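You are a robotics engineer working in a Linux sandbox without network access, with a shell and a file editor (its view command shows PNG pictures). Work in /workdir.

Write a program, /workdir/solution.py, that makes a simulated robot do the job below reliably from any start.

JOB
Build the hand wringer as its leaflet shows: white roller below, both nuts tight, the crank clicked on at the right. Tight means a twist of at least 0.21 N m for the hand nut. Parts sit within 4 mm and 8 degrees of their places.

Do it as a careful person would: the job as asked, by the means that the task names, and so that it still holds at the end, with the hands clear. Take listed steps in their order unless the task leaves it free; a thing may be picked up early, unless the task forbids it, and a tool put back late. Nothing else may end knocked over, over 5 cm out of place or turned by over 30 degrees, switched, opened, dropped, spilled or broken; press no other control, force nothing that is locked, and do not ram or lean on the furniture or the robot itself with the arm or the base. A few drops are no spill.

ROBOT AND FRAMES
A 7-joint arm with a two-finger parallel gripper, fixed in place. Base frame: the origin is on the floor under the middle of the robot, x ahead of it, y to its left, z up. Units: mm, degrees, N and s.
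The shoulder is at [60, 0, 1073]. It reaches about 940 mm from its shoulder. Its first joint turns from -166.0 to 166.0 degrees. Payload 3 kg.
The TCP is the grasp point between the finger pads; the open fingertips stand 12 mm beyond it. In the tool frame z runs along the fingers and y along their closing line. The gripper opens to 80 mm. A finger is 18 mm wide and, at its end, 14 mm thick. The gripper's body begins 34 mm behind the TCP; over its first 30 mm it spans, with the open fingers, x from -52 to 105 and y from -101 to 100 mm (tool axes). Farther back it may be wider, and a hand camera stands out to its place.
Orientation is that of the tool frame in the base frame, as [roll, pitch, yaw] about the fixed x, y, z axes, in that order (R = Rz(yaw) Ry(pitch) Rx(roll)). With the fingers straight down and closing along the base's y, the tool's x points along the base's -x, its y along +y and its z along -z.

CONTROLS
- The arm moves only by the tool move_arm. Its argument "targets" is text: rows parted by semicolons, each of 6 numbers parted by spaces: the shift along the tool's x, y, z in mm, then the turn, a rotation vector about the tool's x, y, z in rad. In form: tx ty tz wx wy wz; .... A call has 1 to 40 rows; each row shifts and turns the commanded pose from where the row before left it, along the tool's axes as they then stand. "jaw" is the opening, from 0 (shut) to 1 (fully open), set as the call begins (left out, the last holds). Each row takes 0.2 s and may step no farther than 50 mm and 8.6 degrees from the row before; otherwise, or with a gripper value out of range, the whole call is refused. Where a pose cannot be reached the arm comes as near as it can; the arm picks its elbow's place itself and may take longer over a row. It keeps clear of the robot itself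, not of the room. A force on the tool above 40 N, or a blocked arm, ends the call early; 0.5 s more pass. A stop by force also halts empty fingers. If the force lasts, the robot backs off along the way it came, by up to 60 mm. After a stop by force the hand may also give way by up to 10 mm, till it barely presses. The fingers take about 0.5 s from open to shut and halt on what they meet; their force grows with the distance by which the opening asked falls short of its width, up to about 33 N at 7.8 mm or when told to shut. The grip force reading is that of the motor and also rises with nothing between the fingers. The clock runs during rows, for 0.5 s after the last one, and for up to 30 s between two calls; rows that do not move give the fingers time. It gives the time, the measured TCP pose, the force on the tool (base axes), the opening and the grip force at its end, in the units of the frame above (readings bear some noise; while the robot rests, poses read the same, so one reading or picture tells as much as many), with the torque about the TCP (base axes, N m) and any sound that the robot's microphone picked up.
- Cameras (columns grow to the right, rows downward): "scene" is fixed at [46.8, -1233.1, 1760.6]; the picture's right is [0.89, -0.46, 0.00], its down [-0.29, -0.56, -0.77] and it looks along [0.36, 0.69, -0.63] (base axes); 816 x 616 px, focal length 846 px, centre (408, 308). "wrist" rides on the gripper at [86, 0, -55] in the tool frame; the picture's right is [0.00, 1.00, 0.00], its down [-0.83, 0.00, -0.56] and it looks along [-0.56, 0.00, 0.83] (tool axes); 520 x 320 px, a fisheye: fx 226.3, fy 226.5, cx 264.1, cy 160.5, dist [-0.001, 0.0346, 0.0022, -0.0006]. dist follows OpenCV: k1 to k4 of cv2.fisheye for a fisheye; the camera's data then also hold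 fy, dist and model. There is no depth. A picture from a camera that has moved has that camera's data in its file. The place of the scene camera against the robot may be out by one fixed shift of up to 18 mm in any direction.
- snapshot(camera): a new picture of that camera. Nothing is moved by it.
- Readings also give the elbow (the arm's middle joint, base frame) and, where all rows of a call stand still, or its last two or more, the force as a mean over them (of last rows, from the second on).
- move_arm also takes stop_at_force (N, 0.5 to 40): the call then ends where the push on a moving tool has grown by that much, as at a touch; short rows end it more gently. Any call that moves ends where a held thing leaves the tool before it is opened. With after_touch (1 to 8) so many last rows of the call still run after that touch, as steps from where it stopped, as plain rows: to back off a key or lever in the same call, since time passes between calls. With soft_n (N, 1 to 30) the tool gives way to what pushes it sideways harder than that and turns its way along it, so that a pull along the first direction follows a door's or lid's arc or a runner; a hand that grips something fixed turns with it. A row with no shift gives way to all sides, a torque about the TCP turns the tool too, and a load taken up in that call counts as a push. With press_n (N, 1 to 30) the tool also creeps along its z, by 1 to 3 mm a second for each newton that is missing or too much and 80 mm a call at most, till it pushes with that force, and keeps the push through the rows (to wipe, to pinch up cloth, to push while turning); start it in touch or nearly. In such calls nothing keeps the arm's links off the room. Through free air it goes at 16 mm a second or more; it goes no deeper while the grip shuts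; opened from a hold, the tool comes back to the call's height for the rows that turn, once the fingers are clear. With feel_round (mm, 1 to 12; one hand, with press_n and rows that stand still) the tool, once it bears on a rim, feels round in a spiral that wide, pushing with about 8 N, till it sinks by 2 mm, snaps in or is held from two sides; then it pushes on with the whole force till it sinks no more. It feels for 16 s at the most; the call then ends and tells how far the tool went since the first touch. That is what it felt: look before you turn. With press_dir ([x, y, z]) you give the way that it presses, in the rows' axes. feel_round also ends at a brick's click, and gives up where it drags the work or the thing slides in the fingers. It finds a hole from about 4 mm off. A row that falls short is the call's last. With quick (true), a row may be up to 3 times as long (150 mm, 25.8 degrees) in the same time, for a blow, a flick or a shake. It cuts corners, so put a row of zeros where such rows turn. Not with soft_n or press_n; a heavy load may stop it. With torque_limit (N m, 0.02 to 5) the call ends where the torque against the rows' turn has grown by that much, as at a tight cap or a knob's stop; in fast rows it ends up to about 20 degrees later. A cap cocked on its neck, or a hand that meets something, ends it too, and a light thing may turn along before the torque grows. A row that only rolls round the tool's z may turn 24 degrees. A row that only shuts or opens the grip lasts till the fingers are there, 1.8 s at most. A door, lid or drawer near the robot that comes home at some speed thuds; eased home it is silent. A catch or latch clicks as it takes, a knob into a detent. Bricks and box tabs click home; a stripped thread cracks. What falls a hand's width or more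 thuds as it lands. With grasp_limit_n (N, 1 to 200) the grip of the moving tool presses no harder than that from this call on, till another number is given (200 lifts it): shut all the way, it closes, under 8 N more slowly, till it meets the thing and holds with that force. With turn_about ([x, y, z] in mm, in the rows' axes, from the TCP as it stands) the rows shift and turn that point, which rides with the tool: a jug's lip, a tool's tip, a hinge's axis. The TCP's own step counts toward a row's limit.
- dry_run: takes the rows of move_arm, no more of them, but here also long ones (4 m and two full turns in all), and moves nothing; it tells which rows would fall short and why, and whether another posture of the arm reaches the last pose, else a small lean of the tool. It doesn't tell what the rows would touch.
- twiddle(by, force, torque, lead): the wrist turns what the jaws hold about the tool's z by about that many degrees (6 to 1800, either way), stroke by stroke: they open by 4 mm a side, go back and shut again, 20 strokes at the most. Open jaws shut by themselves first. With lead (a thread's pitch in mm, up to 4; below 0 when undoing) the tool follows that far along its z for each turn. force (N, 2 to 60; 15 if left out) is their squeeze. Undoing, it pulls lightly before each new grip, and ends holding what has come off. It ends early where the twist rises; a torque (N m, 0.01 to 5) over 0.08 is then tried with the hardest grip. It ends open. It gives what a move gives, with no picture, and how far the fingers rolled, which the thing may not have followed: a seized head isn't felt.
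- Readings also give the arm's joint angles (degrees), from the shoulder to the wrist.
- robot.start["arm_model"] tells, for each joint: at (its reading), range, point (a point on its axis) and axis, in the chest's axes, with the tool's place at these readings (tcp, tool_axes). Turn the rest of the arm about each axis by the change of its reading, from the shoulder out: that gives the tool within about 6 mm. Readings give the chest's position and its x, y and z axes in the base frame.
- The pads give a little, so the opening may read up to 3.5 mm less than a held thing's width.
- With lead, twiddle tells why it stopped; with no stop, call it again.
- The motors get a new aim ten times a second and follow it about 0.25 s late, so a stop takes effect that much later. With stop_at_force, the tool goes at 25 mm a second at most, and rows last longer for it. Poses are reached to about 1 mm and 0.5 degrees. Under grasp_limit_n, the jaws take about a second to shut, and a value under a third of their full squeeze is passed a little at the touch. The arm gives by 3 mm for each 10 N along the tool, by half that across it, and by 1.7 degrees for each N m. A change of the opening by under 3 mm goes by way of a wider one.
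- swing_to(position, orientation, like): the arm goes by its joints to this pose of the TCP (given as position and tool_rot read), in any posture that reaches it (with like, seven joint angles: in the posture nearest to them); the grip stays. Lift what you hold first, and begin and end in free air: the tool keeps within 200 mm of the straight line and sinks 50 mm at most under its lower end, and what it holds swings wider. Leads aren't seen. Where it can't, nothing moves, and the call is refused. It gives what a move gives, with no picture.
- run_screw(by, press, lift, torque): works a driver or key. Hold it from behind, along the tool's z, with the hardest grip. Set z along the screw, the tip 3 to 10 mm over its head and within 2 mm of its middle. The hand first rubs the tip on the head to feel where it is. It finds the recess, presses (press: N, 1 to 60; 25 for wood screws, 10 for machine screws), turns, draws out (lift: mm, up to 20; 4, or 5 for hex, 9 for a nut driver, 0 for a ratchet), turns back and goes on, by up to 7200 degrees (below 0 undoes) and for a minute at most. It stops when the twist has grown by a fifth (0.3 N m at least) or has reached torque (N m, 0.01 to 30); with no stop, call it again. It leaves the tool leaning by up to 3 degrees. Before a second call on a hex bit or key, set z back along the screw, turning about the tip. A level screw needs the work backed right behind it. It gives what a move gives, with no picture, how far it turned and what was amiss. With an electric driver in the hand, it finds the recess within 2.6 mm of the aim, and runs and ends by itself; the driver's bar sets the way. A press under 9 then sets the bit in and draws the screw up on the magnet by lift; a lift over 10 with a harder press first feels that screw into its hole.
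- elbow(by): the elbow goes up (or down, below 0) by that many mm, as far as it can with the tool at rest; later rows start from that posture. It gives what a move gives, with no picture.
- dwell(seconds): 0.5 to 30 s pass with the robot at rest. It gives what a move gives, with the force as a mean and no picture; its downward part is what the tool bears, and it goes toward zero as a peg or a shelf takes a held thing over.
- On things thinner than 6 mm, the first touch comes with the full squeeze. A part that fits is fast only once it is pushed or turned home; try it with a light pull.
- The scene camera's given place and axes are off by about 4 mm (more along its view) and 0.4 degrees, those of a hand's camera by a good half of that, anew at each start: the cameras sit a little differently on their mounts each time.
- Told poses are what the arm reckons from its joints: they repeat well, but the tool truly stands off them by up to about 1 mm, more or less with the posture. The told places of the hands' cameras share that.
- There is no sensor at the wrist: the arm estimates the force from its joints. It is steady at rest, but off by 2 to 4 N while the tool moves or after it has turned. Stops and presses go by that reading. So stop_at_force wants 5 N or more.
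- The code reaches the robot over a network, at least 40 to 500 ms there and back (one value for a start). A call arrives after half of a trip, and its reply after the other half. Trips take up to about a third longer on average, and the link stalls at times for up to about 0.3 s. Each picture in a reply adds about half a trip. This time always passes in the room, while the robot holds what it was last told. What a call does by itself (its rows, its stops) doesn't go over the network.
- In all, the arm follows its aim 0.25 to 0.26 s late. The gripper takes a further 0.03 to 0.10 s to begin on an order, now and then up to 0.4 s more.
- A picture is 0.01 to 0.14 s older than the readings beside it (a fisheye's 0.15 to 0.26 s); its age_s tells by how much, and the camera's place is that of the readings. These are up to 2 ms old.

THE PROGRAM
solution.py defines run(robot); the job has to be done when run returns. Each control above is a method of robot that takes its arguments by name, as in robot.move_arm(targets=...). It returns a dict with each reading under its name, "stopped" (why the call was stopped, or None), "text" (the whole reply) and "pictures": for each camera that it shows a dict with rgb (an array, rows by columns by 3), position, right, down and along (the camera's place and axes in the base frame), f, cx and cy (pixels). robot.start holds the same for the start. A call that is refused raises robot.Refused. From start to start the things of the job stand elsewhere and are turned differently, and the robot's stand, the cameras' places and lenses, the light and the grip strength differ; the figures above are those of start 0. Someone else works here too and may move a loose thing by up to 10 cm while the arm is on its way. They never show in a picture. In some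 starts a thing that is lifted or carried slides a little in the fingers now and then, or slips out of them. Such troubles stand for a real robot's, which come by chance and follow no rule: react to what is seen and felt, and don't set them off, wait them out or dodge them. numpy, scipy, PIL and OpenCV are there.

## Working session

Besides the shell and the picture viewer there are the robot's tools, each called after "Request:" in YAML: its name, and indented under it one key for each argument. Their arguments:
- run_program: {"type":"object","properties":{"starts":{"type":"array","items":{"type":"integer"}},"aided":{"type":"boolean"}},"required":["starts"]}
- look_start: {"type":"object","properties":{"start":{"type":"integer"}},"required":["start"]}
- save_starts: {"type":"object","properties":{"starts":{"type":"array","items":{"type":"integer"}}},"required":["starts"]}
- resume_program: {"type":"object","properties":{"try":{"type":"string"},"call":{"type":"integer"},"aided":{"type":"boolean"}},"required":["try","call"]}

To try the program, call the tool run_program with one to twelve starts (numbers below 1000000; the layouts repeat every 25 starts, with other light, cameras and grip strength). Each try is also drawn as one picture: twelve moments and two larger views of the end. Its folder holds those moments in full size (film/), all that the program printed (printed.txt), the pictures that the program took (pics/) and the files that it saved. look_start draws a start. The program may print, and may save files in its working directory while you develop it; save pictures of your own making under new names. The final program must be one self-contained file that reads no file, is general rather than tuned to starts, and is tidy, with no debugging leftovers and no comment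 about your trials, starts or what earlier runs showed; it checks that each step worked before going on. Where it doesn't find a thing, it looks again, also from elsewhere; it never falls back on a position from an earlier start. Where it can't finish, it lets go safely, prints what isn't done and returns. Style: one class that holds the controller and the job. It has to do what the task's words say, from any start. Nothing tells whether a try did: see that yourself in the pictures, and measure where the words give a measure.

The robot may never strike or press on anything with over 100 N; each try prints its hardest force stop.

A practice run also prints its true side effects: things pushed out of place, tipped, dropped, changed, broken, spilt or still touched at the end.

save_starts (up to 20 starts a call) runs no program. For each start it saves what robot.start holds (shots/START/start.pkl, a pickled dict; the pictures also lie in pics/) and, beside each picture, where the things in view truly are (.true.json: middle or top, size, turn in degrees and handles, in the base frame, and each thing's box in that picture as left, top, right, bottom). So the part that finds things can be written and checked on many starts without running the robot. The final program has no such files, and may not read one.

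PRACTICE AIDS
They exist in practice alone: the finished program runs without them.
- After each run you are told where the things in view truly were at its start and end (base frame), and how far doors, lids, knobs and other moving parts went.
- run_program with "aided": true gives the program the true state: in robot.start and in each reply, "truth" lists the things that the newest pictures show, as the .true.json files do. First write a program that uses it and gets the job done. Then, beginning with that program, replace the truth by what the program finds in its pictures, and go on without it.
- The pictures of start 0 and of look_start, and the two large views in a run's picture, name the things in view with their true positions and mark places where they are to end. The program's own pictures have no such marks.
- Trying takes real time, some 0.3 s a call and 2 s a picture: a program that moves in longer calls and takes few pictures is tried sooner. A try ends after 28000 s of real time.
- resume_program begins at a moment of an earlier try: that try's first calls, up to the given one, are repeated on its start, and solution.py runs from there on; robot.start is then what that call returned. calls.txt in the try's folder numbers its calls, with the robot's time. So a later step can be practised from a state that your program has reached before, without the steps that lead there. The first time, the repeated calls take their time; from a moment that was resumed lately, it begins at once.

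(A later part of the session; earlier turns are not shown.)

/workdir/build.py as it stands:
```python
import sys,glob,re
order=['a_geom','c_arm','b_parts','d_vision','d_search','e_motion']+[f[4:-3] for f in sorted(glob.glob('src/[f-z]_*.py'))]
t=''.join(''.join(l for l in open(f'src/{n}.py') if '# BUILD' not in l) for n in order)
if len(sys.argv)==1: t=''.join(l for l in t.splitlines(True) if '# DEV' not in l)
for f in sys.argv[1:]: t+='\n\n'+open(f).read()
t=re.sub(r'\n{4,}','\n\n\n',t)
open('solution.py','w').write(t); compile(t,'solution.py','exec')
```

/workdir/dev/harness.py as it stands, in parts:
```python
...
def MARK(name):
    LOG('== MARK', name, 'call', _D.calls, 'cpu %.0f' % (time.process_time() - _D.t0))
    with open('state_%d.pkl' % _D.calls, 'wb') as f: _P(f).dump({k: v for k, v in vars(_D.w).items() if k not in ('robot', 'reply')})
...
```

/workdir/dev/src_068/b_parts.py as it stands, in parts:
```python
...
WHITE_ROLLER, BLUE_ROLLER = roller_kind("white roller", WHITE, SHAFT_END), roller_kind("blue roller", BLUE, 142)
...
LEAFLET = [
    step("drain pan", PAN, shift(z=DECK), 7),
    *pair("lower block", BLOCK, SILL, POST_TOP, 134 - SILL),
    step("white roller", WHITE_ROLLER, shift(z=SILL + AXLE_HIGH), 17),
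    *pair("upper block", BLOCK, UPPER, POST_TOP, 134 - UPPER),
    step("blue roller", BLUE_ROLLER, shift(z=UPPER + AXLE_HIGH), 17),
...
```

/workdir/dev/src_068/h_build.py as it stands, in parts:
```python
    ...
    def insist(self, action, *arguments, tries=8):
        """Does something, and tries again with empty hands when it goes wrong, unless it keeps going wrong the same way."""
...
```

View /workdir/runs/069_start624/film.png

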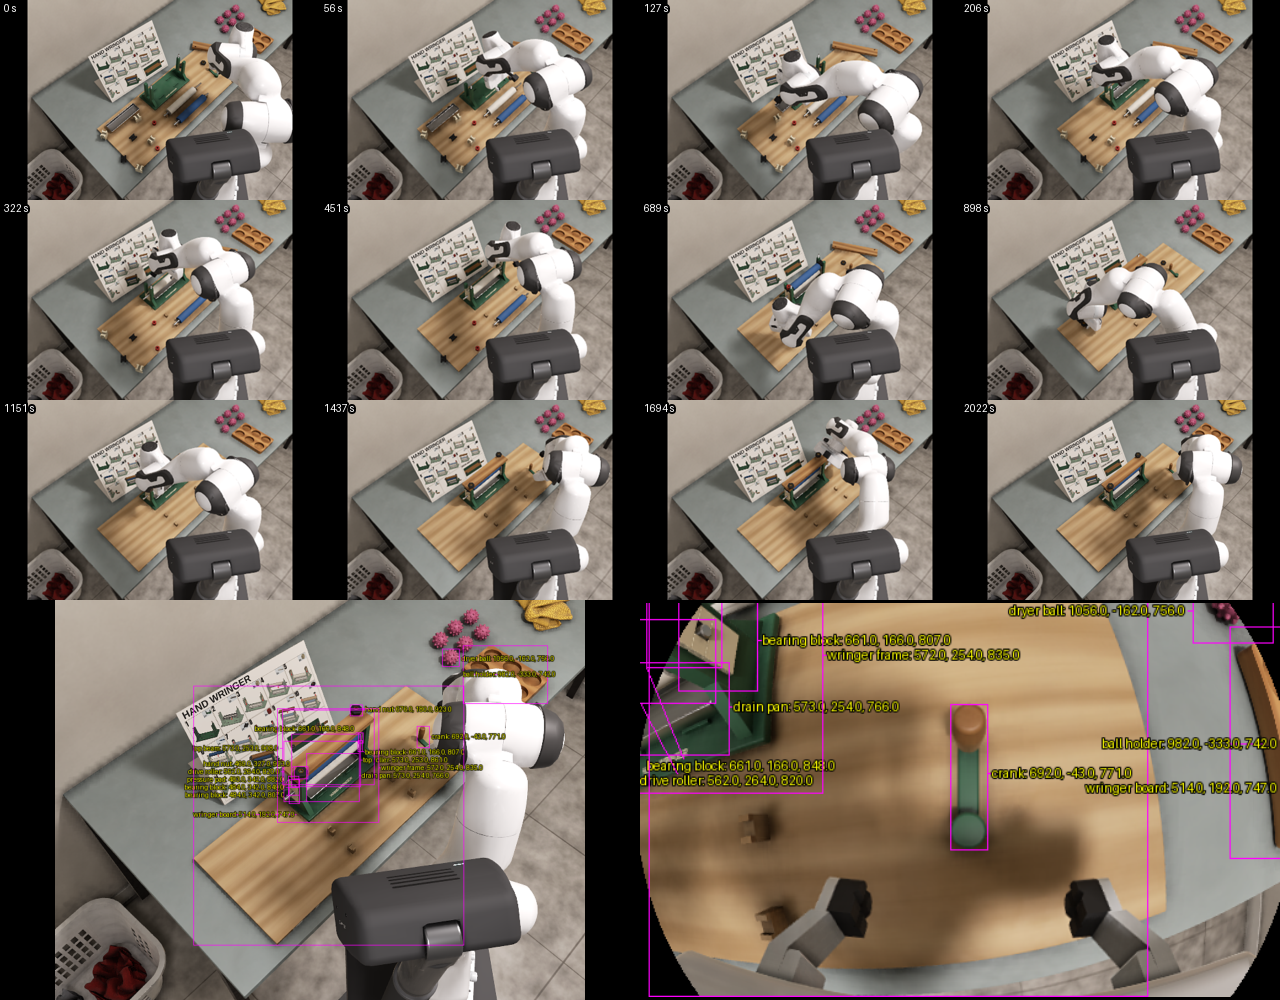

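View /workdir/runs/069_start622/film.png

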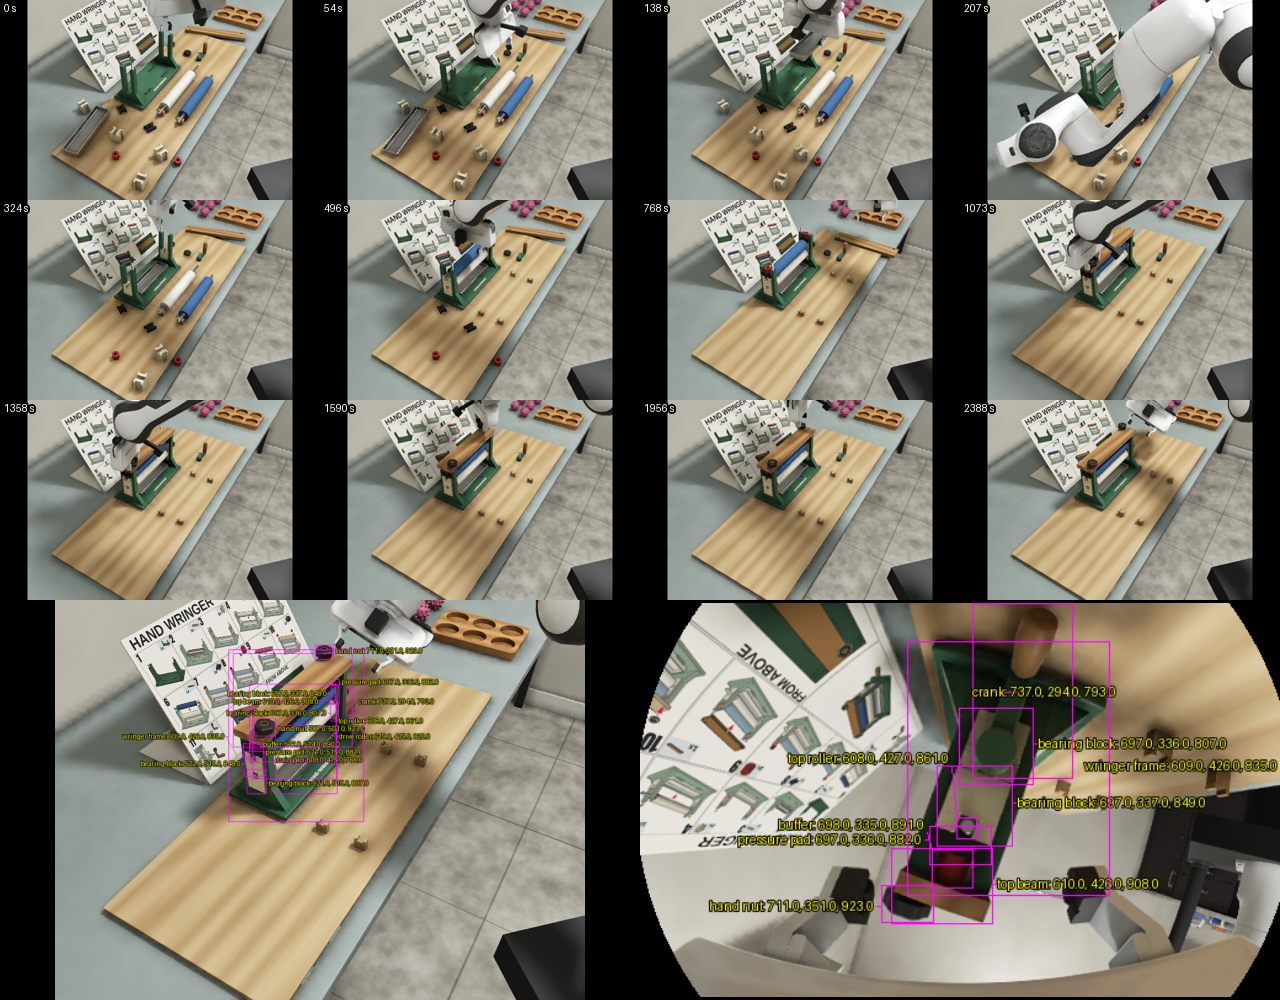

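```bash
cd /workdir && cat src/f_find.py | grep -v '# DEV'; sed -n '/^def stances/,/^def direction/p' src/d_search.py; sed -n '/^def roller_kind/,/^def step/p' src/b_parts.py; sed -n '/^def shows_face/,$p' src/d_search.py
```

```text
    def screens(self, near, without=None):
        """The solids that may hide something at this point."""
        things = [(FRAME.body, self.frame)] + [
            (part.kind.body, part.pose) for part in self.parts(without)
            if np.linalg.norm(part.pose[:2, 3] - near[:2]) < 70 + part.kind.size[0] / 2]
        return things + ([(self.held.kind.body, self.tool @ self.held.in_hand)] if self.held else [])

    def find_workplace(self):
        """Finds the frame, first roughly, then by its edges, which also tells how the hand camera sits."""
        scene = self.robot.start["pictures"]["scene"]
        views = [make_view(scene, camera_pose(scene))]
        home, shoulder = self.tool, pose(self.arm.points[1])
        for sweep in (0, 40, -40, 80, -80, None):
            frame, match = find_frame(views[-1:])
            if match > 0.55:
                self.place_frame(shift(z=30) @ frame)
                views.append(self.look_at(self.frame[:3, 3], 430, heading(self.frame[:3, 1]), lean=20))
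                frame, match = find_frame(views[-1:])
                if match > 0.7:
                    break
            if sweep is None:
                raise Trouble("the frame is nowhere to be seen")
            target = shoulder @ turn(EZ, sweep - heading(home[:3, 3] - shoulder[:3, 3])) @ inv(shoulder) @ shift(z=100) @ home
            self.swing(self.joints, postures(self.arm, target @ turn(EY, 30))[0][0])
            views.append(self.look())
        self.place_frame(frame)
        self.place_frame(fit(FRAME.body, self.frame, views[-1:], (10, 10, 10, 0.01, 0.01, 5), (8, 6, 4, 3, 2)))
        ahead, views = heading(self.frame[:3, 1]), views[-1:]
        for s, side, lean in ((-1, 75, 0), (-1, -75, 0), (1, -75, 24), (1, 75, 0)):
            views.append(self.look_at(apply(self.frame, (s * POST_X, 0, 150)), 175, ahead + side, lean=lean))
        readings = [calibrate(rough, self.told_mount, views) for rough in (self.frame, find_frame(views)[0])]
        match, frame, self.mount = max(readings, key=lambda reading: reading[0])
        if match < 0.62:
            raise Trouble("the frame does not look as it should")
        self.place_frame(frame)
        for view in views:
            view.eye = view.tool @ self.mount
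        self.wood = balance(views[0], self.board).wood
        self.card = find_card(self.frame, [balance(view, self.board) for view in views])
        return views[0]

    def place_frame(self, frame):
        away = np.dot(frame[:3, 1], frame[:3, 3] - self.arm.points[1]) > 0
        self.frame = frame if away else frame @ turn(EZ, 180)
        self.board = self.frame @ BOARD_AT

    def missing(self, sort):
        known = self.parts() + ([self.held] if self.held else [])
        return sum(step.kind is sort for step in LEAFLET) - sum(part.kind is sort for part in known)

    def is_loose(self, part):
        return any(part is other for other in self.loose)

    def collect(self, sort, views, near=None):
        """Adds the parts of a sort that the views show and that are not known yet. Gives the doubtful places."""
        def free(point):
            taken = np.concatenate([moved(part.pose, part.kind.crates) for part in self.parts()] + [self.card_crates()])
            return separation(moved(pose(point), [[crate(-1, 1, -1, 1, -1, 1)]]), taken)[0] > 0

        found, wanted = [], self.missing(sort)
        better = lambda least: [part for part in found if part.score > least and free(apply(part.pose, sort.spot))]
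        for place, yaw in likely_places(sort, self.board, views, 6 if sort.long else 20, near) if wanted else ():
            point = apply(self.board, np.r_[place, ground(place) + 8])
            if free(point):
                found.append(recognise(sort, self.board, views, place, yaw, self.screens(point)))
                if near and len(best_views(views, point, ())) < min(len(views), 2):
                    found[-1].score *= 0.8
                if not sort.long and sum(part.score > 0.3 for part in found) > wanted:
                    break
        if wanted and near and len(views) > 1 and (sort.long or not better(0.3)):
            known = [(FRAME.body, self.frame), (BOARD.body, self.board), (CARD.body, self.card)][:2 + (self.card is not None)]
            known += [(part.kind.body, part.pose) for part in self.parts()]
            found.append(leaning(sort, self.board, views, near[0], known, self.screens(near[0])))
            shares = sorted(in_sight(view, apply(found[-1].pose, sort.core)).mean() for view in views)
            found[-1].score *= (0.85 if sort.long else 0.75) * np.mean(shares[-2:])
        for part in better(0):
            spot = apply(part.pose, sort.spot)
            if np.linalg.norm(spot - self.last_left.get(sort.name, np.inf)) < 25 and not sort.long:
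                part.score *= 1.3
            if apply(inv(self.board), spot)[1] < -185:
                part.score *= 0.75
        for part in sorted(better(0.2), key=lambda part: -part.score):
            doubts = sum(np.linalg.norm(point - part.pose[:3, 3]) < 15 for name, point in self.mirages if name == sort.name)
            if self.missing(sort) and part.score > 0.2 + 0.04 * doubts and free(apply(part.pose, sort.spot)):
                self.loose.append(part)
        return [apply(part.pose, sort.spot) for part in better(0.1)]

    def survey(self, views=(), twist_by=0):
        """Looks the whole board over for the loose parts, and then closely at what may be a missing one."""
        views = list(views)
        for x, y, side in ((330, 5, 30), (400, -15, -40), (0, -85, 0), (-300, -95, 40), (-400, -35, -30), (-340, 115, 0)):
            facing = heading(self.board[:3, 1]) + side + twist_by
            views.append(self.look_at(apply(self.board, (x, y, 10)), 270, facing, lean=24))
        self.board = fit(BOARD.body, self.board, views, (2, 2, 0.01, 0.01, 0.01, 0.5))
        self.loose = []
        doubtful = [(sort, self.collect(sort, views)) for sort in KINDS]
        for sort, points in doubtful:
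            for point in points[:self.missing(sort) + 1]:
                if self.missing(sort):
                    self.look_round(sort, point, 170)

    def refit(self, part, views):
        """A new reading of a lying part, starting from where it was."""
        spread = (4, 4, 2, 4, 4, 8) if part.tipped else (4, 4, 0.7, 0.3, 0.3, 8)
        screens = self.screens(part.pose[:3, 3], part)
        T = fit(part.kind.body, part.pose, views, spread, (5, 3, 2, 1.5), screens)
        return Record(kind=part.kind, pose=T, tipped=part.tipped, score=rating(part.kind, T, views, screens))

    def read_anew(self, part, views):
        """Takes the better of two readings: the old pose refitted, or a fresh search of the place.
        Tells whether the last view bears it out."""
        on_board, screens = inv(self.board) @ part.pose, self.screens(part.pose[:3, 3], part)
        kept = by_rocking(by_its_ends(self.refit(part, views), views, screens), views, screens)
        fresh = recognise(part.kind, self.board, views, apply(on_board, part.kind.spot)[:2],
                          heading(on_board[:3, 0]) if part.kind.long else None, screens, part.pose[2, 2] < 0)
        if fresh.score > 1.1 * kept.score:
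            fresh.pose = min((fresh.pose @ same for same in part.kind.alike), key=lambda T: gap(T, part.pose)[1])
            kept = fresh
        vars(part).update(vars(by_its_face(kept, views, screens)))
        in_glare = Record(**{**vars(part.kind), "colour": ((-9, 9), *part.kind.colour[1:])})
        last = max(rating(part.kind, part.pose, views[-1:], screens), 0.7 * rating(in_glare, part.pose, views[-1:], screens))
        return min(part.score / 0.15, last / 0.12) > part.kind.crisp

    def review(self, view, point, but=None):
        """Checks the loose parts round a point against a new view, and looks for those that are no longer there."""
        for part in list(self.loose):
            core = apply(part.pose, part.kind.core)
            shown = in_sight(view, core, self.screens(part.pose[:3, 3], part)).mean()
            if part is but or np.linalg.norm(core - point, axis=1).min() > 120 or shown < (0.4 if part.kind.long else 0.8):
                continue
            now = self.refit(part, [view])
            if now.score < 0.14 * part.kind.crisp:
                self.forget(part)
                self.collect(part.kind, [view], (part.pose[:3, 3], 160))
                self.mirages.append((part.kind.name, part.pose[:3, 3]))
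            elif gap(now.pose, part.pose)[0] > 4:
                part.pose = now.pose

    def forget(self, part):
        self.loose = [other for other in self.loose if other is not part]
        self.hints[part.kind.name] = [(part.pose[:3, 3], 250)]

    def hint(self, sort, point, distance=250):
        """Notes where to look first for a part of this sort."""
        self.hints.setdefault(sort.name, []).append((point, distance))

    def follow_hint(self, sort):
        while self.missing(sort) and self.hints.get(sort.name):
            point, distance = self.hints[sort.name].pop()
            for doubtful in self.look_round(sort, point, distance)[:2]:
                if self.missing(sort) and distance > 200:
                    self.look_round(sort, doubtful, 170)

    def look_round(self, sort, point, distance):
        """Looks for a part round a point, from more sides if need be. Gives the doubtful places."""
        point, wanted, views = np.r_[point[:2], self.board[2, 3]], self.missing(sort), []
        if self.width < 78:
            self.move(rest=1, opening=80)
        for lean, radius in ((18, 40), (12, distance), (6, distance))[:3 if distance > 200 else 2]:
            views.append(self.look_at(point, distance + 50 * sort.long, unlike=[view.tool for view in views], lean=lean))
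            doubtful = [] if sort.long and len(views) == 1 else self.collect(sort, views, (point, radius))
            if self.missing(sort) < wanted:
                return []
        return doubtful

    def lying(self, sort):
        """The loose parts of a sort. If none is known, looks where one should be and then everywhere."""
        for other in KINDS:
            self.follow_hint(other)
        for twist_by in (-60, 60, None):
            parts = [part for part in self.loose if part.kind is sort]
            if parts:
                return parts
            if twist_by is None:
                raise Trouble(f"no {sort.name} is to be found")
            self.survey(twist_by=twist_by)
            self.hint(sort, apply(self.frame, twist_by * EX))
            if sort.name in self.last_left:
                self.hint(sort, self.last_left[sort.name], 300 + twist_by)
            self.follow_hint(sort)
def stances(sort, place, yaw, over):
    """The ways a part may lie at a place, flat or tipped over the board's edge: pose (board's axes) and oddness."""
    beyond = np.abs(place) - (440, 165)
    outward = np.eye(3)[beyond.argmax()] * np.copysign(1, place[beyond.argmax()])
    if yaw is not None:
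        beyond += np.abs([np.cos(np.radians(yaw)), np.sin(np.radians(yaw))]) * 20
    alike, known = np.array(sort.alike)[:, :3, :3], np.zeros((1, 3, 3))
    spins = range(0, 360, 15 if sort.size[0] < 50 else 8) if yaw is None else (yaw, yaw + 180)
    for (odd, rest), spin in itertools.product(enumerate([OVER if over else UPRIGHT] if sort.long else sort.rests), spins):
        flat = turn(EZ, spin) @ rest
        if np.einsum("nij,ij->n", known, flat[:3, :3]).max() > 2.99:
            continue
        known = np.concatenate([known, flat[:3, :3] @ alike])
        tips = [(outward, 0)]
        if -14 < beyond.max() < sort.size.max() / 2 + 8:
            tips += [(outward, 1), (outward, 1.6)]
            tips += [(side * np.sign(side @ outward), 1) for side in flat[:3, :3].T if 0.3 < abs(side @ outward) < 0.97]
        for downhill, share in tips:
            tip = np.degrees(np.arcsin(min(0.55, BOARD_THICK / np.ptp(apply(flat, sort.body.corners) @ downhill))))
            T = turn(np.cross(EZ, downhill), share * tip) @ flat
            T = pose(np.r_[place, 0] - apply(T, sort.spot)) @ T
            points = apply(T, sort.sketch.points)
            under = ground(points) if share else ground(np.r_[place, 0] + np.outer((-8, 8), outward))
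            for lift in [(under - points[:, 2]).max()] if share else np.unique(under) - points[:, 2].min():
                yield shift(z=lift) @ T, bool(share), min(odd, 2) + 0.5 * bool(share)


def best_views(views, point, screens, count=3):
    views = [view for view in views if in_sight(view, point[None], screens)[0]]
    return sorted(views, key=lambda view: np.linalg.norm(view.eye[:3, 3] - point))[:count]


def recognise(sort, board, views, place, yaw, screens=(), over=False):
    """The best reading of a place as a part of this sort. over: it is a flat part that lies on its face."""
    views = best_views(views, apply(board, np.r_[place, ground(place) + 15]), screens)
    best = Record(kind=sort, pose=None, score=0.0, tipped=False)
    if not views:
        return best
    step = np.linalg.norm(views[0].eye[:3, 3] - apply(board, np.r_[place, 15])).clip(220) / 150
    shifts = np.mgrid[-12:12.1:step, -12:12.1:step, 0:1].reshape(3, -1).T
    guesses = []
    for T, tipped, odd in stances(sort, place, yaw, over):
        scores = likeness(sort, board @ T, views, shifts, screens, rough=True) * 0.96 ** odd
        guesses.append((scores.max(), pose(shifts[scores.argmax()]) @ board @ T, tipped, odd))
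    for _, T, tipped, odd in sorted(guesses, key=lambda guess: -guess[0])[:6]:
        spread = (5, 5, 4, 10, 10, 15) if tipped else (5, 5, 3 if yaw is not None else 1.5, 0.3, 0.3, 15)
        T = fit(sort.body, T, views, spread, (3, 2, 1.5) if yaw is None else (7, 5, 3, 2, 1.5), screens)
        score = rating(sort, T, views, screens) * 0.96 ** odd
        if score > best.score:
            best = Record(kind=sort, pose=T, score=score, tipped=tipped)
    return by_its_ends(best, views, screens)


def by_its_ends(part, views, screens=()):
    """A long part's sides fit anywhere along its length. Gives the reading at which its ends fit too."""
    if not part.kind.long or part.score < 0.1:
        return part
    ways = np.arange(-135, 136, 3)
    way = ways[np.argmax([likeness(part.kind, part.pose @ shift(way), views, screens=screens)[0] for way in ways])]
    T = fit(part.kind.body, part.pose @ shift(way), views, (3, 3, 2, 1, 1, 2), (3, 2, 1.5), screens)
    score = rating(part.kind, T, views, screens)
    return Record(kind=part.kind, pose=T, score=score, tipped=True) if abs(way) > 3 and score > 1.03 * part.score else part


def by_rocking(part, views, screens):
    """A small, tipped part may fit at one end only. Gives the best reading that is found by rocking it."""
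    sort, random = part.kind, np.random.default_rng(0)
    for _ in range(40 if part.tipped and not sort.long and 0.1 < part.score < 0.4 else 0):
        pivot = pose(random.choice(sort.body.points))
        T = part.pose @ pivot @ twist(np.r_[0, 0, 0, random.normal(0, 0.17, 3)]) @ inv(pivot)
        T = fit(sort.body, T, views, (8, 8, 8, 15, 15, 15), (7, 5, 4, 3, 2, 1.5), screens)
        score = rating(sort, T, views, screens)
        if score > 1.1 * part.score:
            part = Record(kind=sort, pose=T, score=score, tipped=True)
    return part


def direction(vectors):
def roller_kind(name, colour, end):
    pieces = [rod(radius, low, high, axis=0, sides=sides) for radius, low, high, sides in (
        (20, -105, 105, 36), (9, -111.5, -105, 16), (9, 105, 111.5, 16), (5, -142, -111.5, 16), (5, 111.5, end, 16))]
    crates = moved(turn(EY, 90), round_crates(20, -105, 105) + [crate(-5, 5, -5, 5, -142, end)])
    holds = [grip for x in (0, -20, 20) for grip in grips((x + (end - 142) / 4, 0, 2), EY, 40, abs(x), fitting=30)]
    return kind(name, colour, pieces, crates, alike=HALF_TURNS if end == 142 else [UPRIGHT], holds=holds, spot=(0, 0, 0))


FRAME, PAN, BLOCK, PAD, BUFFER = frame_kind(), pan_kind(), block_kind(), pad_kind(), buffer_kind()
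BEAM, NUT, CRANK = beam_kind(), nut_kind(), crank_kind()
WHITE_ROLLER, BLUE_ROLLER = roller_kind("white roller", WHITE, SHAFT_END), roller_kind("blue roller", BLUE, 142)
KINDS = (BLUE_ROLLER, WHITE_ROLLER, PAN, BUFFER, CRANK, BLOCK, PAD, NUT, BEAM)


def step(name, sort, seat, entry, slack=1.0):
def shows_face(sort, T, views):
    """How clearly the views show the marks on a flat part's face, from 0 to 1."""
    shown = []
    for view in views:
        line = outline(sort.face, T, view, [(sort.body, T)])
        if line.lengths.sum() > 20:
            u, v = line.normals.T
            edges = sample(view.grain, line.pixels + np.linspace(-2, 2, 9)[:, None, None] * line.normals)
            agree = (edges * np.c_[u * u - v * v, 2 * u * v]).sum(2).max(0).clip(0)
            shown.append(np.average(agree ** 2, weights=line.lengths))
    LOG("   face", np.array(shown))  # DEV
    return np.mean(shown or 1)


def by_its_face(part, views, screens):
    """A flat part's outline fits either way up. Gives the reading that agrees with the marks on its face."""
    sort = part.kind
    for _ in range(2 if sort.face and abs(part.pose[2, 2]) > 0.7 else 0):
        other = part.pose @ shift(z=sort.size[2]) @ OVER
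        if (shows_face(sort, max(part.pose, other, key=lambda T: T[2, 2]), views) > 0.38) == (part.pose[2, 2] > 0):
            break
        T = fit(sort.body, other, views, (5, 5, 4, 8, 3, 3), (7, 5, 3, 2, 1.5), screens)
        part = by_its_ends(Record(kind=sort, pose=T, score=rating(sort, T, views, screens), tipped=True), views, screens)
    return part


def rating(sort, T, views, screens=()):
    return likeness(sort, T, views, screens=screens)[0] * sharpness(sort, T, views, screens)
```

```bash
cd /workdir && cut -c1-150 runs/069_start624/calls.txt | sed -n '1,12p;125,185p'; grep -n twiddle runs/069_start622/calls.txt | cut -c1-220; ls runs/069_start624/pics | grep png | tr '\n' ' '
```

```text
1 2.5 s move_arm
2 4.3 s move_arm
3 5.6 s swing_to
4 6.1 s snapshot
5 10.0 s move_arm
6 11.3 s swing_to
7 11.8 s snapshot
8 15.2 s move_arm
9 18.3 s move_arm
10 19.5 s swing_to
11 20.0 s snapshot
12 22.9 s move_arm
125 242.2 s move_arm
126 244.9 s move_arm
127 246.4 s move_arm
128 247.7 s move_arm
129 249.2 s move_arm
130 249.8 s snapshot
131 260.0 s move_arm
132 260.9 s swing_to
133 261.5 s snapshot
134 262.8 s move_arm
135 266.5 s move_arm
136 267.6 s swing_to
137 268.1 s snapshot
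138 270.2 s move_arm
139 271.4 s move_arm
140 274.9 s move_arm
141 276.2 s swing_to
142 279.7 s move_arm
143 281.0 s swing_to
144 282.1 s move_arm
145 282.9 s swing_to
146 283.5 s snapshot
147 287.9 s move_arm
148 289.4 s move_arm
149 290.7 s move_arm
150 291.2 s snapshot
151 293.5 s move_arm
152 297.0 s move_arm
153 300.5 s move_arm
154 301.7 s move_arm
155 302.8 s swing_to
156 304.6 s move_arm
157 305.2 s snapshot
158 306.6 s move_arm
159 308.4 s move_arm
160 314.5 s move_arm
161 315.1 s snapshot
162 316.8 s move_arm
163 317.8 s move_arm
164 319.3 s move_arm
165 319.9 s snapshot
166 321.7 s move_arm
167 323.0 s move_arm
168 325.9 s move_arm
169 327.4 s swing_to
170 328.9 s move_arm
171 329.9 s swing_to
172 330.4 s snapshot
173 331.7 s move_arm
174 335.4 s move_arm
175 336.5 s swing_to
176 340.2 s move_arm
177 341.5 s swing_to
178 342.0 s snapshot
179 347.3 s move_arm
180 348.8 s move_arm
181 350.1 s move_arm
182 351.4 s move_arm
183 353.5 s move_arm
184 354.6 s swing_to
185 355.2 s snapshot
502:502 938.9 s twiddle
512:512 1018.7 s twiddle
611:611 1139.9 s twiddle
710:710 1289.3 s twiddle
809:809 1405.7 s twiddle
899:899 1590.5 s twiddle
909:909 1667.9 s twiddle
1009:1009 1836.1 s twiddle
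1108:1108 1954.3 s twiddle
1207:1207 2071.6 s twiddle
1306:1306 2236.3 s twiddle
000_scene.png 000_wrist.png 005_wrist.png 009_wrist.png 014_wrist.png 018_wrist.png 024_wrist.png 028_wrist.png 032_wrist.png 037_wrist.png 041_wrist.png 045_wrist.png 048_wrist.png 052_wrist.png 059_wrist.png 064_wrist.png 077_wrist.png 080_wrist.png 087_wrist.png 095_wrist.png 104_wrist.png 109_wrist.png 117_wrist.png 124_wrist.png 130_wrist.png 135_wrist.png 139_wrist.png 148_wrist.png 155_wrist.png 159_wrist.png 163_wrist.png 173_wrist.png 178_wrist.png 185_wrist.png 190_wrist.png 194_wrist.png 202_wrist.png 209_wrist.png 216_wrist.png 220_wrist.png 226_wrist.png 231_wrist.png 236_wrist.png 242_wrist.png 246_wrist.png 249_wrist.png 255_wrist.png 260_wrist.png 268_wrist.png 275_wrist.png 278_wrist.png 285_wrist.png 289_wrist.png 293_wrist.png 300_wrist.png 303_wrist.png 307_wrist.png 313_wrist.png 319_wrist.png 323_wrist.png 329_wrist.png 336_wrist.png 343_wrist.png 347_wrist.png 352_wrist.png 362_wrist.png 368_wrist.png 372_wrist.png 378_wrist.png 385_wrist.png 389_wrist.png 395_wrist.png 401_wrist.png 407_wrist.png 412_wrist.png 418_wrist.png 423_wrist.png 427_wrist.png 434_wrist.png 441_wrist.png 447_wrist.png 450_wrist.png 464_wrist.png 467_wrist.png 470_wrist.png 477_wrist.png 481_wrist.png 491_wrist.png 494_wrist.png 498_wrist.png 504_wrist.png 511_wrist.png 515_wrist.png 524_wrist.png 535_wrist.png 538_wrist.png 542_wrist.png 546_wrist.png 552_wrist.png 558_wrist.png 568_wrist.png 579_wrist.png 655_wrist.png 660_wrist.png 664_wrist.png 670_wrist.png 676_wrist.png 686_wrist.png 696_wrist.png 751_wrist.png 758_wrist.png 762_wrist.png 767_wrist.png 778_wrist.png 790_wrist.png 801_wrist.png 810_wrist.png 813_wrist.png 820_wrist.png 824_wrist.png 830_wrist.png 841_wrist.png 852_wrist.png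 867_wrist.png 876_wrist.png 879_wrist.png 886_wrist.png 890_wrist.png 895_wrist.png 907_wrist.png 918_wrist.png 929_wrist.png 939_wrist.png 942_wrist.png 949_wrist.png 953_wrist.png 958_wrist.png 969_wrist.png 980_wrist.png 992_wrist.png 
```

```bash
cd /workdir && cat dev/one.py; sed -n 1,200p dev/harness.py | head -120; python - <<'E'
from PIL import Image
names=['005','037','041','155','159','163','173','178','185']
W=Image.new('RGB',(520*3,320*3))
for i,n in enumerate(names): W.paste(Image.open(f'/workdir/runs/069_start624/pics/{n}_wrist.png').convert('RGB'),(520*(i%3),320*(i//3)))
W.save('/workdir/dev/v/m624.png')
E
```

```text
def EXPERIMENT(w):
    w.note(w.robot.r.dwell(seconds=0.5)); w.aim = w.tool
    step = next(s for s in LEAFLET if s.name not in w.built)
    if not w.held and w.hints.get(step.kind.name):
        w.last_left[step.kind.name] = w.hints[step.kind.name][-1][0]
        if np.linalg.norm((inv(w.frame @ step.seat) @ w.tool)[:2, 3]) < 30:
            w.built[step.name] = Record(kind=step.kind, pose=w.frame @ step.seat @ shift(z=step.entry))
    try: w.insist(w.put_in, step, tries=3); print('OK', step.name)
    except Trouble as t: print('FAILED', t)
import pickle, os, io, json, traceback
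np.set_printoptions(suppress=True, linewidth=220, precision=2)
_D = Record(log=None, pics=[], seen=[], calls=0, w=None, truth=None, t0=time.process_time())
_KINDS = {k.name: k for k in (FRAME, PAN, BLOCK, PAD, BUFFER, BEAM, NUT, CRANK, WHITE_ROLLER, BLUE_ROLLER, BOARD)}
def _f(a):
    if isinstance(a, np.ndarray) and a.shape == (4, 4): a = np.r_[a[:3, 3], Rotation.from_matrix(a[:3, :3]).as_euler('xyz', degrees=True)]
    if isinstance(a, np.ndarray): return '[' + ' '.join('%.2f' % x if abs(x) < 10 else '%.1f' % x for x in a.ravel()) + ']'
    if isinstance(a, (float, np.floating)): return '%.2f' % a
    return str(a)
def LOG(*a):
    _D.log.write(' '.join(_f(x) for x in a) + '\n'); _D.log.flush()
def KEEP(picture, view):
    _D.pics.append(dict(pic=picture, tool=view.tool, width=view.width, call=_D.calls)); return len(_D.pics) - 1
def SEEN(what, part, views, T=None):
    T = part.pose if T is None else T
    _D.seen.append((what, part.kind.name, T, [getattr(v, 'index', -1) for v in views]))
    LOG(' #%d' % (len(_D.seen) - 1), what, part.kind.name, inv(_D.w.frame) @ T, 'score', getattr(part, 'score', 0), 'pics', _D.seen[-1][3])
def TRUTH(*names):
    for t in _D.truth or ():
        p = apply(inv(_D.w.frame), t['centre'])
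        if any(n in t['name'] for n in names) and abs(p[0]) < 220 and abs(p[1]) < 70: LOG('  truth', t['name'], p, t['tilt'], t['yaw'], t['foot_top_z'])
def OFF(sort, T, axes):
    name = {'white roller': 'drive roller', 'blue roller': 'top roller'}.get(sort.name, sort.name); m = apply(T, sort.middle)
    c = [np.array(t['centre']) - m for t in _D.truth or () if t['name'] == name]
    return min(c, key=np.linalg.norm) @ axes[:3, :3] if c else None
class _Robot:
    def __init__(s, r): s.r, s.start, s.Refused = r, r.start, r.Refused
    def __getattr__(s, n):
        def call(**k):
            try: r = getattr(s.r, n)(**k)
            except s.Refused as e:
                LOG('   c%d' % _D.calls, n, 'REFUSED', e); raise
            _D.calls += 1
            if n == 'snapshot': _D.truth = r.get('truth')
            if 'position' in r:
                F = _D.w.frame if _D.w is not None and _D.w.frame is not None else np.eye(4)
                extra = {a: b for a, b in r.items() if a not in ('position', 'tool_rot', 'contact_force', 'ft_torque', 'width', 'grip_force', 'joint angles', 'elbow', 'chest position', 'chest axes', 'time_s', 'text', 'truth', 'pictures', "joints allow a turn about the tool's z of") and b}
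                known = tuple(r) + ('Moved', 'Done')
                text = ' / '.join(l for l in r['text'].splitlines() if l.strip() and not l.startswith(known))
                LOG('   c%d' % _D.calls, 't%.0f' % r['time_s'], n[:5], ' '.join('%s=%s' % (a, _f(b)) for a, b in k.items() if a not in ('targets', 'position', 'orientation', 'like')), apply(inv(F), r['position']), 'F', np.array(r['contact_force']) @ F[:3, :3], 'w', r['width'], *(('g', r['grip_force']) if k.get('jaw') == 0 else ()), extra or '', text)
            return r
        return call
class _P(pickle.Pickler):
    def persistent_id(s, o): return o.name if isinstance(o, Record) and hasattr(o, 'sketch') else None
class _U(pickle.Unpickler):
    def persistent_load(s, n): return _KINDS[n]
def MARK(name):
    LOG('== MARK', name, 'call', _D.calls, 'cpu %.0f' % (time.process_time() - _D.t0))
    with open('state_%d.pkl' % _D.calls, 'wb') as f: _P(f).dump({k: v for k, v in vars(_D.w).items() if k not in ('robot', 'reply')})
def run(robot):
    _D.log = open('log.txt', 'w'); robot = _Robot(robot)
    try:
        if robot.start.get('time_s', 1) > 0:
            path = min(open('/workdir/resume.txt').read().split(), key=lambda p: np.linalg.norm(_U(open(p, 'rb')).load()['tool'][:3, 3] - robot.start['position']))
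            w = _D.w = Wringer.__new__(Wringer); w.card = None; w.hints = {}; w.mirages = []; w.failed_grips = []; w.drags = []; w.last_left = {}; vars(w).update(_U(open(path, 'rb')).load()); w.robot = robot; w.resumed = True; w.clicked = False
            _D.calls = int(path.split('_')[-1][:-4]); w.reply = dict(stopped=None, text='')
        else: w = _D.w = Wringer(robot)
        (globals().get('EXPERIMENT') or Wringer.work)(w)
    except Exception:
        LOG(traceback.format_exc()); print('CRASH', traceback.format_exc()[-300:])
    finally:
        pickle.dump(dict(pics=_D.pics, seen=_D.seen, mount=_D.w.mount, frame=_D.w.frame, board=_D.w.board, wood=_D.w.wood), open('seen.pkl', 'wb'))Traceback (most recent call last):
  File "<stdin>", line 5, in <module>
    fp = builtins.open(filename, "w+b")
FileNotFoundError: [Errno 2] No such file or directory: '/workdir/dev/v/m624.png'
```

```bash
cd /workdir && sed -n '/^def make_view/,/^def green_patch/p' src/d_vision.py; sed -n '/def check_hold/,/def let_go/p' src/g_grip.py | head -60; grep -n 'SHAFT_END\|TIGHT\|^WHITE\|WHITE,' src/*.py; sed -n '/^def kind/,/^def frame_kind/p' src/b_parts.py
```

```text
def make_view(picture, eye, tool=None, width=80.0):
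    """A picture made ready for use: linear light, colour tones and edges."""
    rgb = picture["rgb"].astype(np.float32)
    smooth = cv2.GaussianBlur(rgb, (0, 0), 0.8)
    red, green, blue = np.log(smooth + 8).transpose(2, 0, 1)
    return Record(eye=eye, tool=tool, width=width, focal=np.array([picture["f"], picture.get("fy", picture["f"])]),
                  rgb=picture["rgb"],  # DEV
                  centre=np.array([picture["cx"], picture["cy"]]) - 0.5, size=np.array(rgb.shape[1::-1]),
                  fisheye=picture["dist"] if picture.get("model") == "fisheye" else None,
                  screens=[] if tool is None else [(hand_screen(width), tool)],
                  light=cv2.GaussianBlur((rgb / 255) ** 2.2, (0, 0), 0.6),
                  tones=np.dstack([green, red - green + 0.6 * (blue - green), blue - green]),
                  wood=np.array([np.median(green), 0.0, -0.25]), masks={}, grain=grain(np.log(smooth + 25), 0.04),
                  coarse_grain=grain(cv2.GaussianBlur(np.log(smooth + 25), (0, 0), 1.5), 0.025))


def project(view, points):
    q = (points - view.eye[:3, 3]) @ view.eye[:3, :3]
    if view.fisheye is None:
        return view.centre + view.focal * q[..., :2] / np.maximum(q[..., 2:], 1)
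    r = np.hypot(q[..., 0], q[..., 1]) + 1e-9
    t = np.arctan2(r, q[..., 2])
    return view.centre + view.focal * q[..., :2] * (t * np.polyval([*view.fisheye[::-1], 1], t * t) / r)[..., None]


def sample(image, pixels, how=cv2.INTER_LINEAR):
    pixels = np.asarray(pixels, np.float32)
    values = cv2.remap(image, pixels.reshape(-1, pixels.shape[-2], 2), None, how)
    return values.reshape(pixels.shape[:-1] + image.shape[2:])


def in_sight(view, points, screens=()):
    """Which points are in the picture and hidden neither by the hand nor by the screens (solid, pose)."""
    pixels = project(view, points)
    seen = ((pixels > 3) & (pixels < view.size - 4)).all(1)
    if view.fisheye is not None:
        seen &= np.linalg.norm(pixels - view.centre, axis=1) < view.size[0] / 2 - 8
    for body, T in (*view.screens, *screens):
        back = inv(T)
        eye, local = apply(back, view.eye[:3, 3]), apply(back, points[seen])
        seen[seen] = ~blocked(body, eye, local, 1 - 1.5 / np.linalg.norm(local - eye, axis=1))
    return seen


def balance(view, board):
    """Takes the wood of the board as the measure of the picture's colours."""
    points = apply(board, np.mgrid[-430:431:10, -155:156:10, 0:1].reshape(3, -1).T)
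    points = points[in_sight(view, points)]
    if len(points) > 30:
        tones = sample(view.tones, project(view, points))
        tones = tones[np.abs(tones[:, 1] - view.wood[1]) < 0.15]
        if len(tones) > 20:
            view.wood = np.median(tones[tones[:, 2] < np.percentile(tones[:, 2], 25) + 0.12], axis=0)
            view.masks.clear()
    return view


def coloured(view, colour):
    """How well each pixel has the colour, from 0 to 1."""
    if colour not in view.masks:
        low, high = (np.transpose(colour) + view.wood).astype(np.float32)
        within = np.minimum(view.tones - low, high - view.tones) / np.float32([0.3, 0.03, 0.06])
        view.masks[colour] = np.clip(within + 0.5, 0, 1).prod(2)
    return view.masks[colour]


# ---------------------------------------------------------------- fitting a model's edges

def outline(body, T, view, screens=()):
    """The model's visible edge points: their places, pixels, normals in the picture, and which are on a contour."""
    eye = apply(inv(T), view.eye[:3, 3])
    toward = eye - body.points
    front1, front2 = (toward * body.n1).sum(1) > 0, (toward * body.n2).sum(1) > 0
    i = np.flatnonzero(np.where(body.smooth, front1 != front2, front1 | front2))
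    i = i[~blocked(body, eye, body.points[i], 1 - 0.5 / np.linalg.norm(toward[i], axis=1))]
    i = i[in_sight(view, apply(T, body.points[i]), screens)]
    points = apply(T, body.points[i])
    pixels = project(view, points)
    along = project(view, points + 0.1 * body.tangents[i] @ T[:3, :3].T) - pixels
    return Record(points=points, pixels=pixels, normals=unit(along[:, ::-1] * (1, -1)),
                  lengths=10 * np.linalg.norm(along, axis=1) * body.lengths[i],
                  contour=(front1 != front2)[i] | body.rim[i])


def slopes(view, points):
    """Pixels per mm along each axis: points x 3 x 2."""
    return (project(view, points[:, None] + 0.1 * np.eye(3)) - project(view, points)[:, None]) * 10


def edge_offsets(body, T, view, reach, screens=()):
    """Looks for the picture's edge within reach pixels of each edge point.
    Rows: the point, the offset's gradient, the offset and its weight."""
    line = outline(body, T, view, screens)
    if len(line.points) < 3:
        return np.zeros((0, 8))
    steps = np.arange(-reach - 1, reach + 1.01, 0.5)
    across = line.pixels[:, None] + steps[:, None] * line.normals[:, None]
    aside = (line.normals[:, ::-1] * (1, -1))[:, None]
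    profile = np.maximum(sum(sample(view.light, across + k * aside, cv2.INTER_CUBIC) for k in (-1, 0, 1)) / 3, 0)
    rise, contrast = (np.linalg.norm(p[:, 2:] - p[:, :-2], axis=2) for p in (profile, 255 * profile ** (1 / 2.2)))
    before, here, after, steps = rise[:, :-2], rise[:, 1:-1], rise[:, 2:], steps[2:-2]
    contrast = contrast[:, 1:-1] * ((here >= before) & (here > after))
    best = np.arange(len(here)), (contrast / (contrast + 25) * np.exp(-0.5 * (steps / (0.7 * reach)) ** 2)).argmax(1)
    offsets = (steps + np.clip(0.25 * (before - after) / np.minimum(before - 2 * here + after, -1e-6), -1, 1))[best]
    weights = contrast[best] ** 2 / (contrast[best] ** 2 + 8 ** 2) * np.minimum(line.lengths, 3) / 2
    return np.c_[line.points, (slopes(view, line.points) * line.normals[:, None]).sum(2), offsets, weights]


def levers(rows, about):
    """How the offsets change with a shift and a turn of the points, in the axes of a pose."""
    gradient = rows[:, 3:6]
    return np.c_[gradient @ about[:3, :3], np.cross(rows[:, :3] - about[:3, 3], gradient) @ about[:3, :3]]


def robust_step(J, rows, reach, spread, sofar):
    """Least squares that lets stray edges go. spread is how far each unknown may be from where it began."""
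    step, offsets = np.zeros(len(spread)), rows[:, 6]
    for width in (0.6, 0.6, 0.4, 0.25, 0.25, 0.25):
        weights = 0.3 * rows[:, 7] / (1 + ((offsets - J @ step) / (width * reach)) ** 2) ** 2
        step = np.linalg.solve((J.T * weights) @ J + np.diag(spread ** -2), J.T @ (weights * offsets) - sofar / spread ** 2)
    return step


def fit(body, T, views, spread, reaches=(4, 3, 2, 1.5), screens=(), about=None):
    """Moves a model onto the edges in the views. spread: mm and degrees, in the axes of the pose `about`."""
    about = pose(apply(T, body.corners.mean(0))) if about is None else about
    spread, moves = np.r_[spread[:3], np.radians(spread[3:])], np.zeros(6)
    within = inv(about) @ T
    for reach in reaches:
        pivot = about @ twist(moves)
        rows = np.concatenate([edge_offsets(body, pivot @ within, view, reach, screens) for view in views])
        moves += robust_step(levers(rows, pose(pivot[:3, 3], about[:3, :3])), rows, reach, spread, moves)
    return rigid(about @ twist(moves) @ within)


def calibrate(frame, mount, views):
    """Fits the frame and the camera's place on the hand together, with the finger pads as known marks.
    Gives how well they fit, and the two poses."""
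    spread, moves = np.array([20, 20, 20, 0.002, 0.002, 0.2, 2, 2, 3, 0.005, 0.005, 0.005]), np.zeros(12)
    half = views[0].width / 2
    pads = solid([box(-8.7, 8.7, s * (half + 1), s * (half + 9.5), -5, 9.55) for s in SIDES], spacing=1.0)
    for reach in (12, 10, 8, 6, 4, 3, 2, 1.5):
        all_rows, J = [], []
        for view in views:
            view.eye = view.tool @ mount @ twist(moves[6:])
            rows = edge_offsets(FRAME.body, frame @ twist(moves[:6]), view, reach)
            marks = edge_offsets(pads, view.tool, Record(**{**vars(view), "screens": []}), reach)
            x, y, z = apply(inv(view.tool), marks[:, :3]).T
            marks = marks[(np.abs(y) > half + 2) & ((x < 8.6) | (z > -4.9)) & (reach < 5)]
            marks[:, 7] *= 2 / len(views)
            all_rows += [rows, marks]
            J += [np.c_[levers(rows, frame), -levers(rows, view.eye)], np.c_[0 * marks[:, :6], -levers(marks, view.eye)]]
        moves += robust_step(np.concatenate(J), np.concatenate(all_rows), reach, spread, moves)
    frame = frame @ twist(moves[:6])
    return sharpness(FRAME, frame, views), frame, mount @ twist(moves[6:])


def likeness(sort, T, views, shifts=np.zeros((1, 3)), screens=(), rough=False):
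    """How well the views show such a part at the pose (about 0 to 1), for each of several small shifts of it."""
    total, count = np.zeros(len(shifts)), 30.0
    for view in views:
        line = outline(sort.sketch if rough else sort.body, T, view, screens)
        core = apply(T, sort.core[:20] if rough else sort.core)
        core = core[in_sight(view, core, screens)]
        if len(line.points) < 6 or len(core) < 3:
            continue
        shifted = lambda points: project(view, points) + np.tensordot(shifts, slopes(view, points), (1, 1))
        u, v = line.normals.T
        close = np.linalg.norm(view.eye[:3, 3] - core[0]) < 0.9 * view.focal[0]
        edges = sample(view.coarse_grain if rough and close else view.grain, shifted(line.points))
        agree = (edges * np.c_[u * u - v * v, 2 * u * v]).sum(2)
        weights = line.lengths * np.where(line.contour, 1.0, 0.4)
        colour = sample(coloured(view, sort.colour), shifted(core)).mean(1)
        total += (np.maximum(agree, 0) ** (2 if rough else 3) @ weights) * np.minimum(0.3 + colour, 1)
        count += weights.sum()
    return total / count


def sharpness(sort, T, views, screens=()):
    """The share of the model's edges that the views show within a pixel of their place."""
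    rows = np.concatenate([edge_offsets(sort.body, T, view, 2, screens) for view in views])
    return rows[:, 7] @ np.exp(-0.5 * (rows[:, 6] / 0.7) ** 2) / (rows[:, 7].sum() + 10)
    def check_hold(self, view, others=()):
        """Reads from a view how the held part sits between the fingers: it may have slid or tipped there.
        A slide across the fingers or along the line of sight takes better evidence.
        A nut held from below shows too little of itself to tell."""
        held, sort = self.held, self.held.kind
        if sort is NUT and held.in_hand[2, 2] > 0:
            return
        T = self.tool @ held.in_hand
        along = T[:3, 0] if sort.long else self.tool[:3, 0]
        pivot = aimed(np.cross(along, self.tool[:3, 1]), along, apply(self.tool, 5 * EZ))
        slides = np.mgrid[(slice(0, 1) if sort.long else slice(-9, 10, 1.5), slice(0, 1), slice(-6, 13, 1.5))]
        slides, guesses = slides.reshape(3, -1).T @ pivot[:3, :3].T, []
        ray = unit(pivot[:3, 3] - view.eye[:3, 3])
        odds = lambda slide: 1 / (1 + (slide @ ray / 20) ** 2 + (slide @ self.tool[:3, 0] / 8) ** 2)
        for pitch in range(-35, 36, 5):
            tipped = pivot @ turn(EY, pitch) @ inv(pivot) @ T
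            scores = likeness(sort, tipped, [view], slides, rough=True) * odds(slides) ** 0.5
            guesses.append((scores.max(), pose(slides[scores.argmax()]) @ tipped))
        guesses = [guess for _, guess in sorted(guesses, key=lambda guess: -guess[0])[:3]]
        readings = [fit(sort.body, guess, [view], (2, 0.2, 1.5, 0.3, 3, 0.3), (5, 3, 2, 1.5), about=pivot)
                    for guess in [T, *guesses, *(self.tool @ other for other in others)]]
        scores = np.array([rating(sort, reading, [view]) * odds((reading @ inv(T) @ pivot - pivot)[:3, 3])
                           for reading in readings])
        best = scores.argmax() if scores.max() > 1.15 * scores[0] + 0.02 else 0
        held.score = scores[best]  # DEV
        SEEN("held", held, [view], readings[best])  # DEV
        LOG("   slide", inv(self.tool) @ readings[best] @ inv(held.in_hand), scores, "truth off", OFF(sort, readings[best], self.tool))  # DEV
        held.in_hand = inv(self.tool) @ readings[best]

    def let_go(self, away=None):
src/b_parts.py:9:SHAFT_END, THREAD, TIGHT = 168.0, 1.25, 0.21
src/b_parts.py:19:WHITE = (-0.3, 9), (-0.055, 0.05), (0.13, 0.36)
src/b_parts.py:160:WHITE_ROLLER, BLUE_ROLLER = roller_kind("white roller", WHITE, SHAFT_END), roller_kind("blue roller", BLUE, 142)
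src/b_parts.py:186:    step("crank", CRANK, shift(SHAFT_END - 14, 0, SILL + AXLE_HIGH) @ turn(EY, 90), 14)]
src/h_build.py:194:            stopped = self.note(self.robot.twiddle(by=round(360 * turns), lead=THREAD, torque=TIGHT))
src/h_build.py:210:                felt.append(np.sort(self.twists(12, 5, idle + 2.8 * TIGHT) - idle)[-2:].mean())
src/h_build.py:213:                if any(min(felt[-strokes:]) > margin * TIGHT for strokes, margin in ((1, 2.1), (2, 1.5), (3, 1.3))):
def kind(name, colour, pieces, crates, bores=(), alike=HALF_TURNS, rests=(UPRIGHT,), holds=(), spot=None, painted=None,
         face=None, crisp=1.0):
    """A sort of part. alike: turns that leave it the same; rests: ways to lie; spot: the middle of its colour;
    painted: which points bear that colour; face: edges that show only while a flat part is the right way up;
    crisp: how well its edges show at worst."""
    size = np.ptp(np.concatenate([piece.corners for piece in pieces]), axis=0)
    spacing = np.clip(size.max() / 60, 1.0, 3.0)
    body = solid(pieces, bores, spacing)
    low = body.corners.min(0)
    cloud = low + size * np.random.default_rng(0).random((4000, 3))
    cloud = cloud[painted(*cloud.T)] if painted else cloud
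    palm = moved(np.array([grip.tool for grip in holds]).reshape(-1, 4, 4), hand_crates(80)[8:])
    holds = [grip for grip, room in zip(holds, separation(palm, np.array(crates))) if room > 2]
    return Record(name=name, colour=colour, body=body, sketch=solid(pieces, bores, 3.5 * spacing), size=size,
                  middle=low + size / 2, spot=low + size / 2 if spot is None else np.array(spot, float),
                  core=cloud[inside(body, cloud)][:60], crates=np.array(crates), alike=alike, rests=rests, grips=holds,
                  long=size[0] > 150, rolls=name.endswith("roller"), face=face and solid(face), crisp=crisp)


def frame_kind():
```

```bash
cd /workdir && mkdir -p dev/v && python - <<'E'
from PIL import Image
names=['005','037','041','155','159','163','173','178','185']
W=Image.new('RGB',(520*3,320*3))
for i,n in enumerate(names): W.paste(Image.open(f'/workdir/runs/069_start624/pics/{n}_wrist.png').convert('RGB'),(520*(i%3),320*(i//3)))
W.save('/workdir/dev/v/m624.png')
E
cat > dev/upto.py <<'E'
def EXPERIMENT(w):
    w.insist(w.get_bearings, tries=3)
    for step in LEAFLET:
        MARK(step.name)
        w.insist(w.put_in, step)
        if step.kind is WHITE_ROLLER: break
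    MARK('end')
E
python build.py dev/harness.py dev/upto.py
```

```text
(no output)
```

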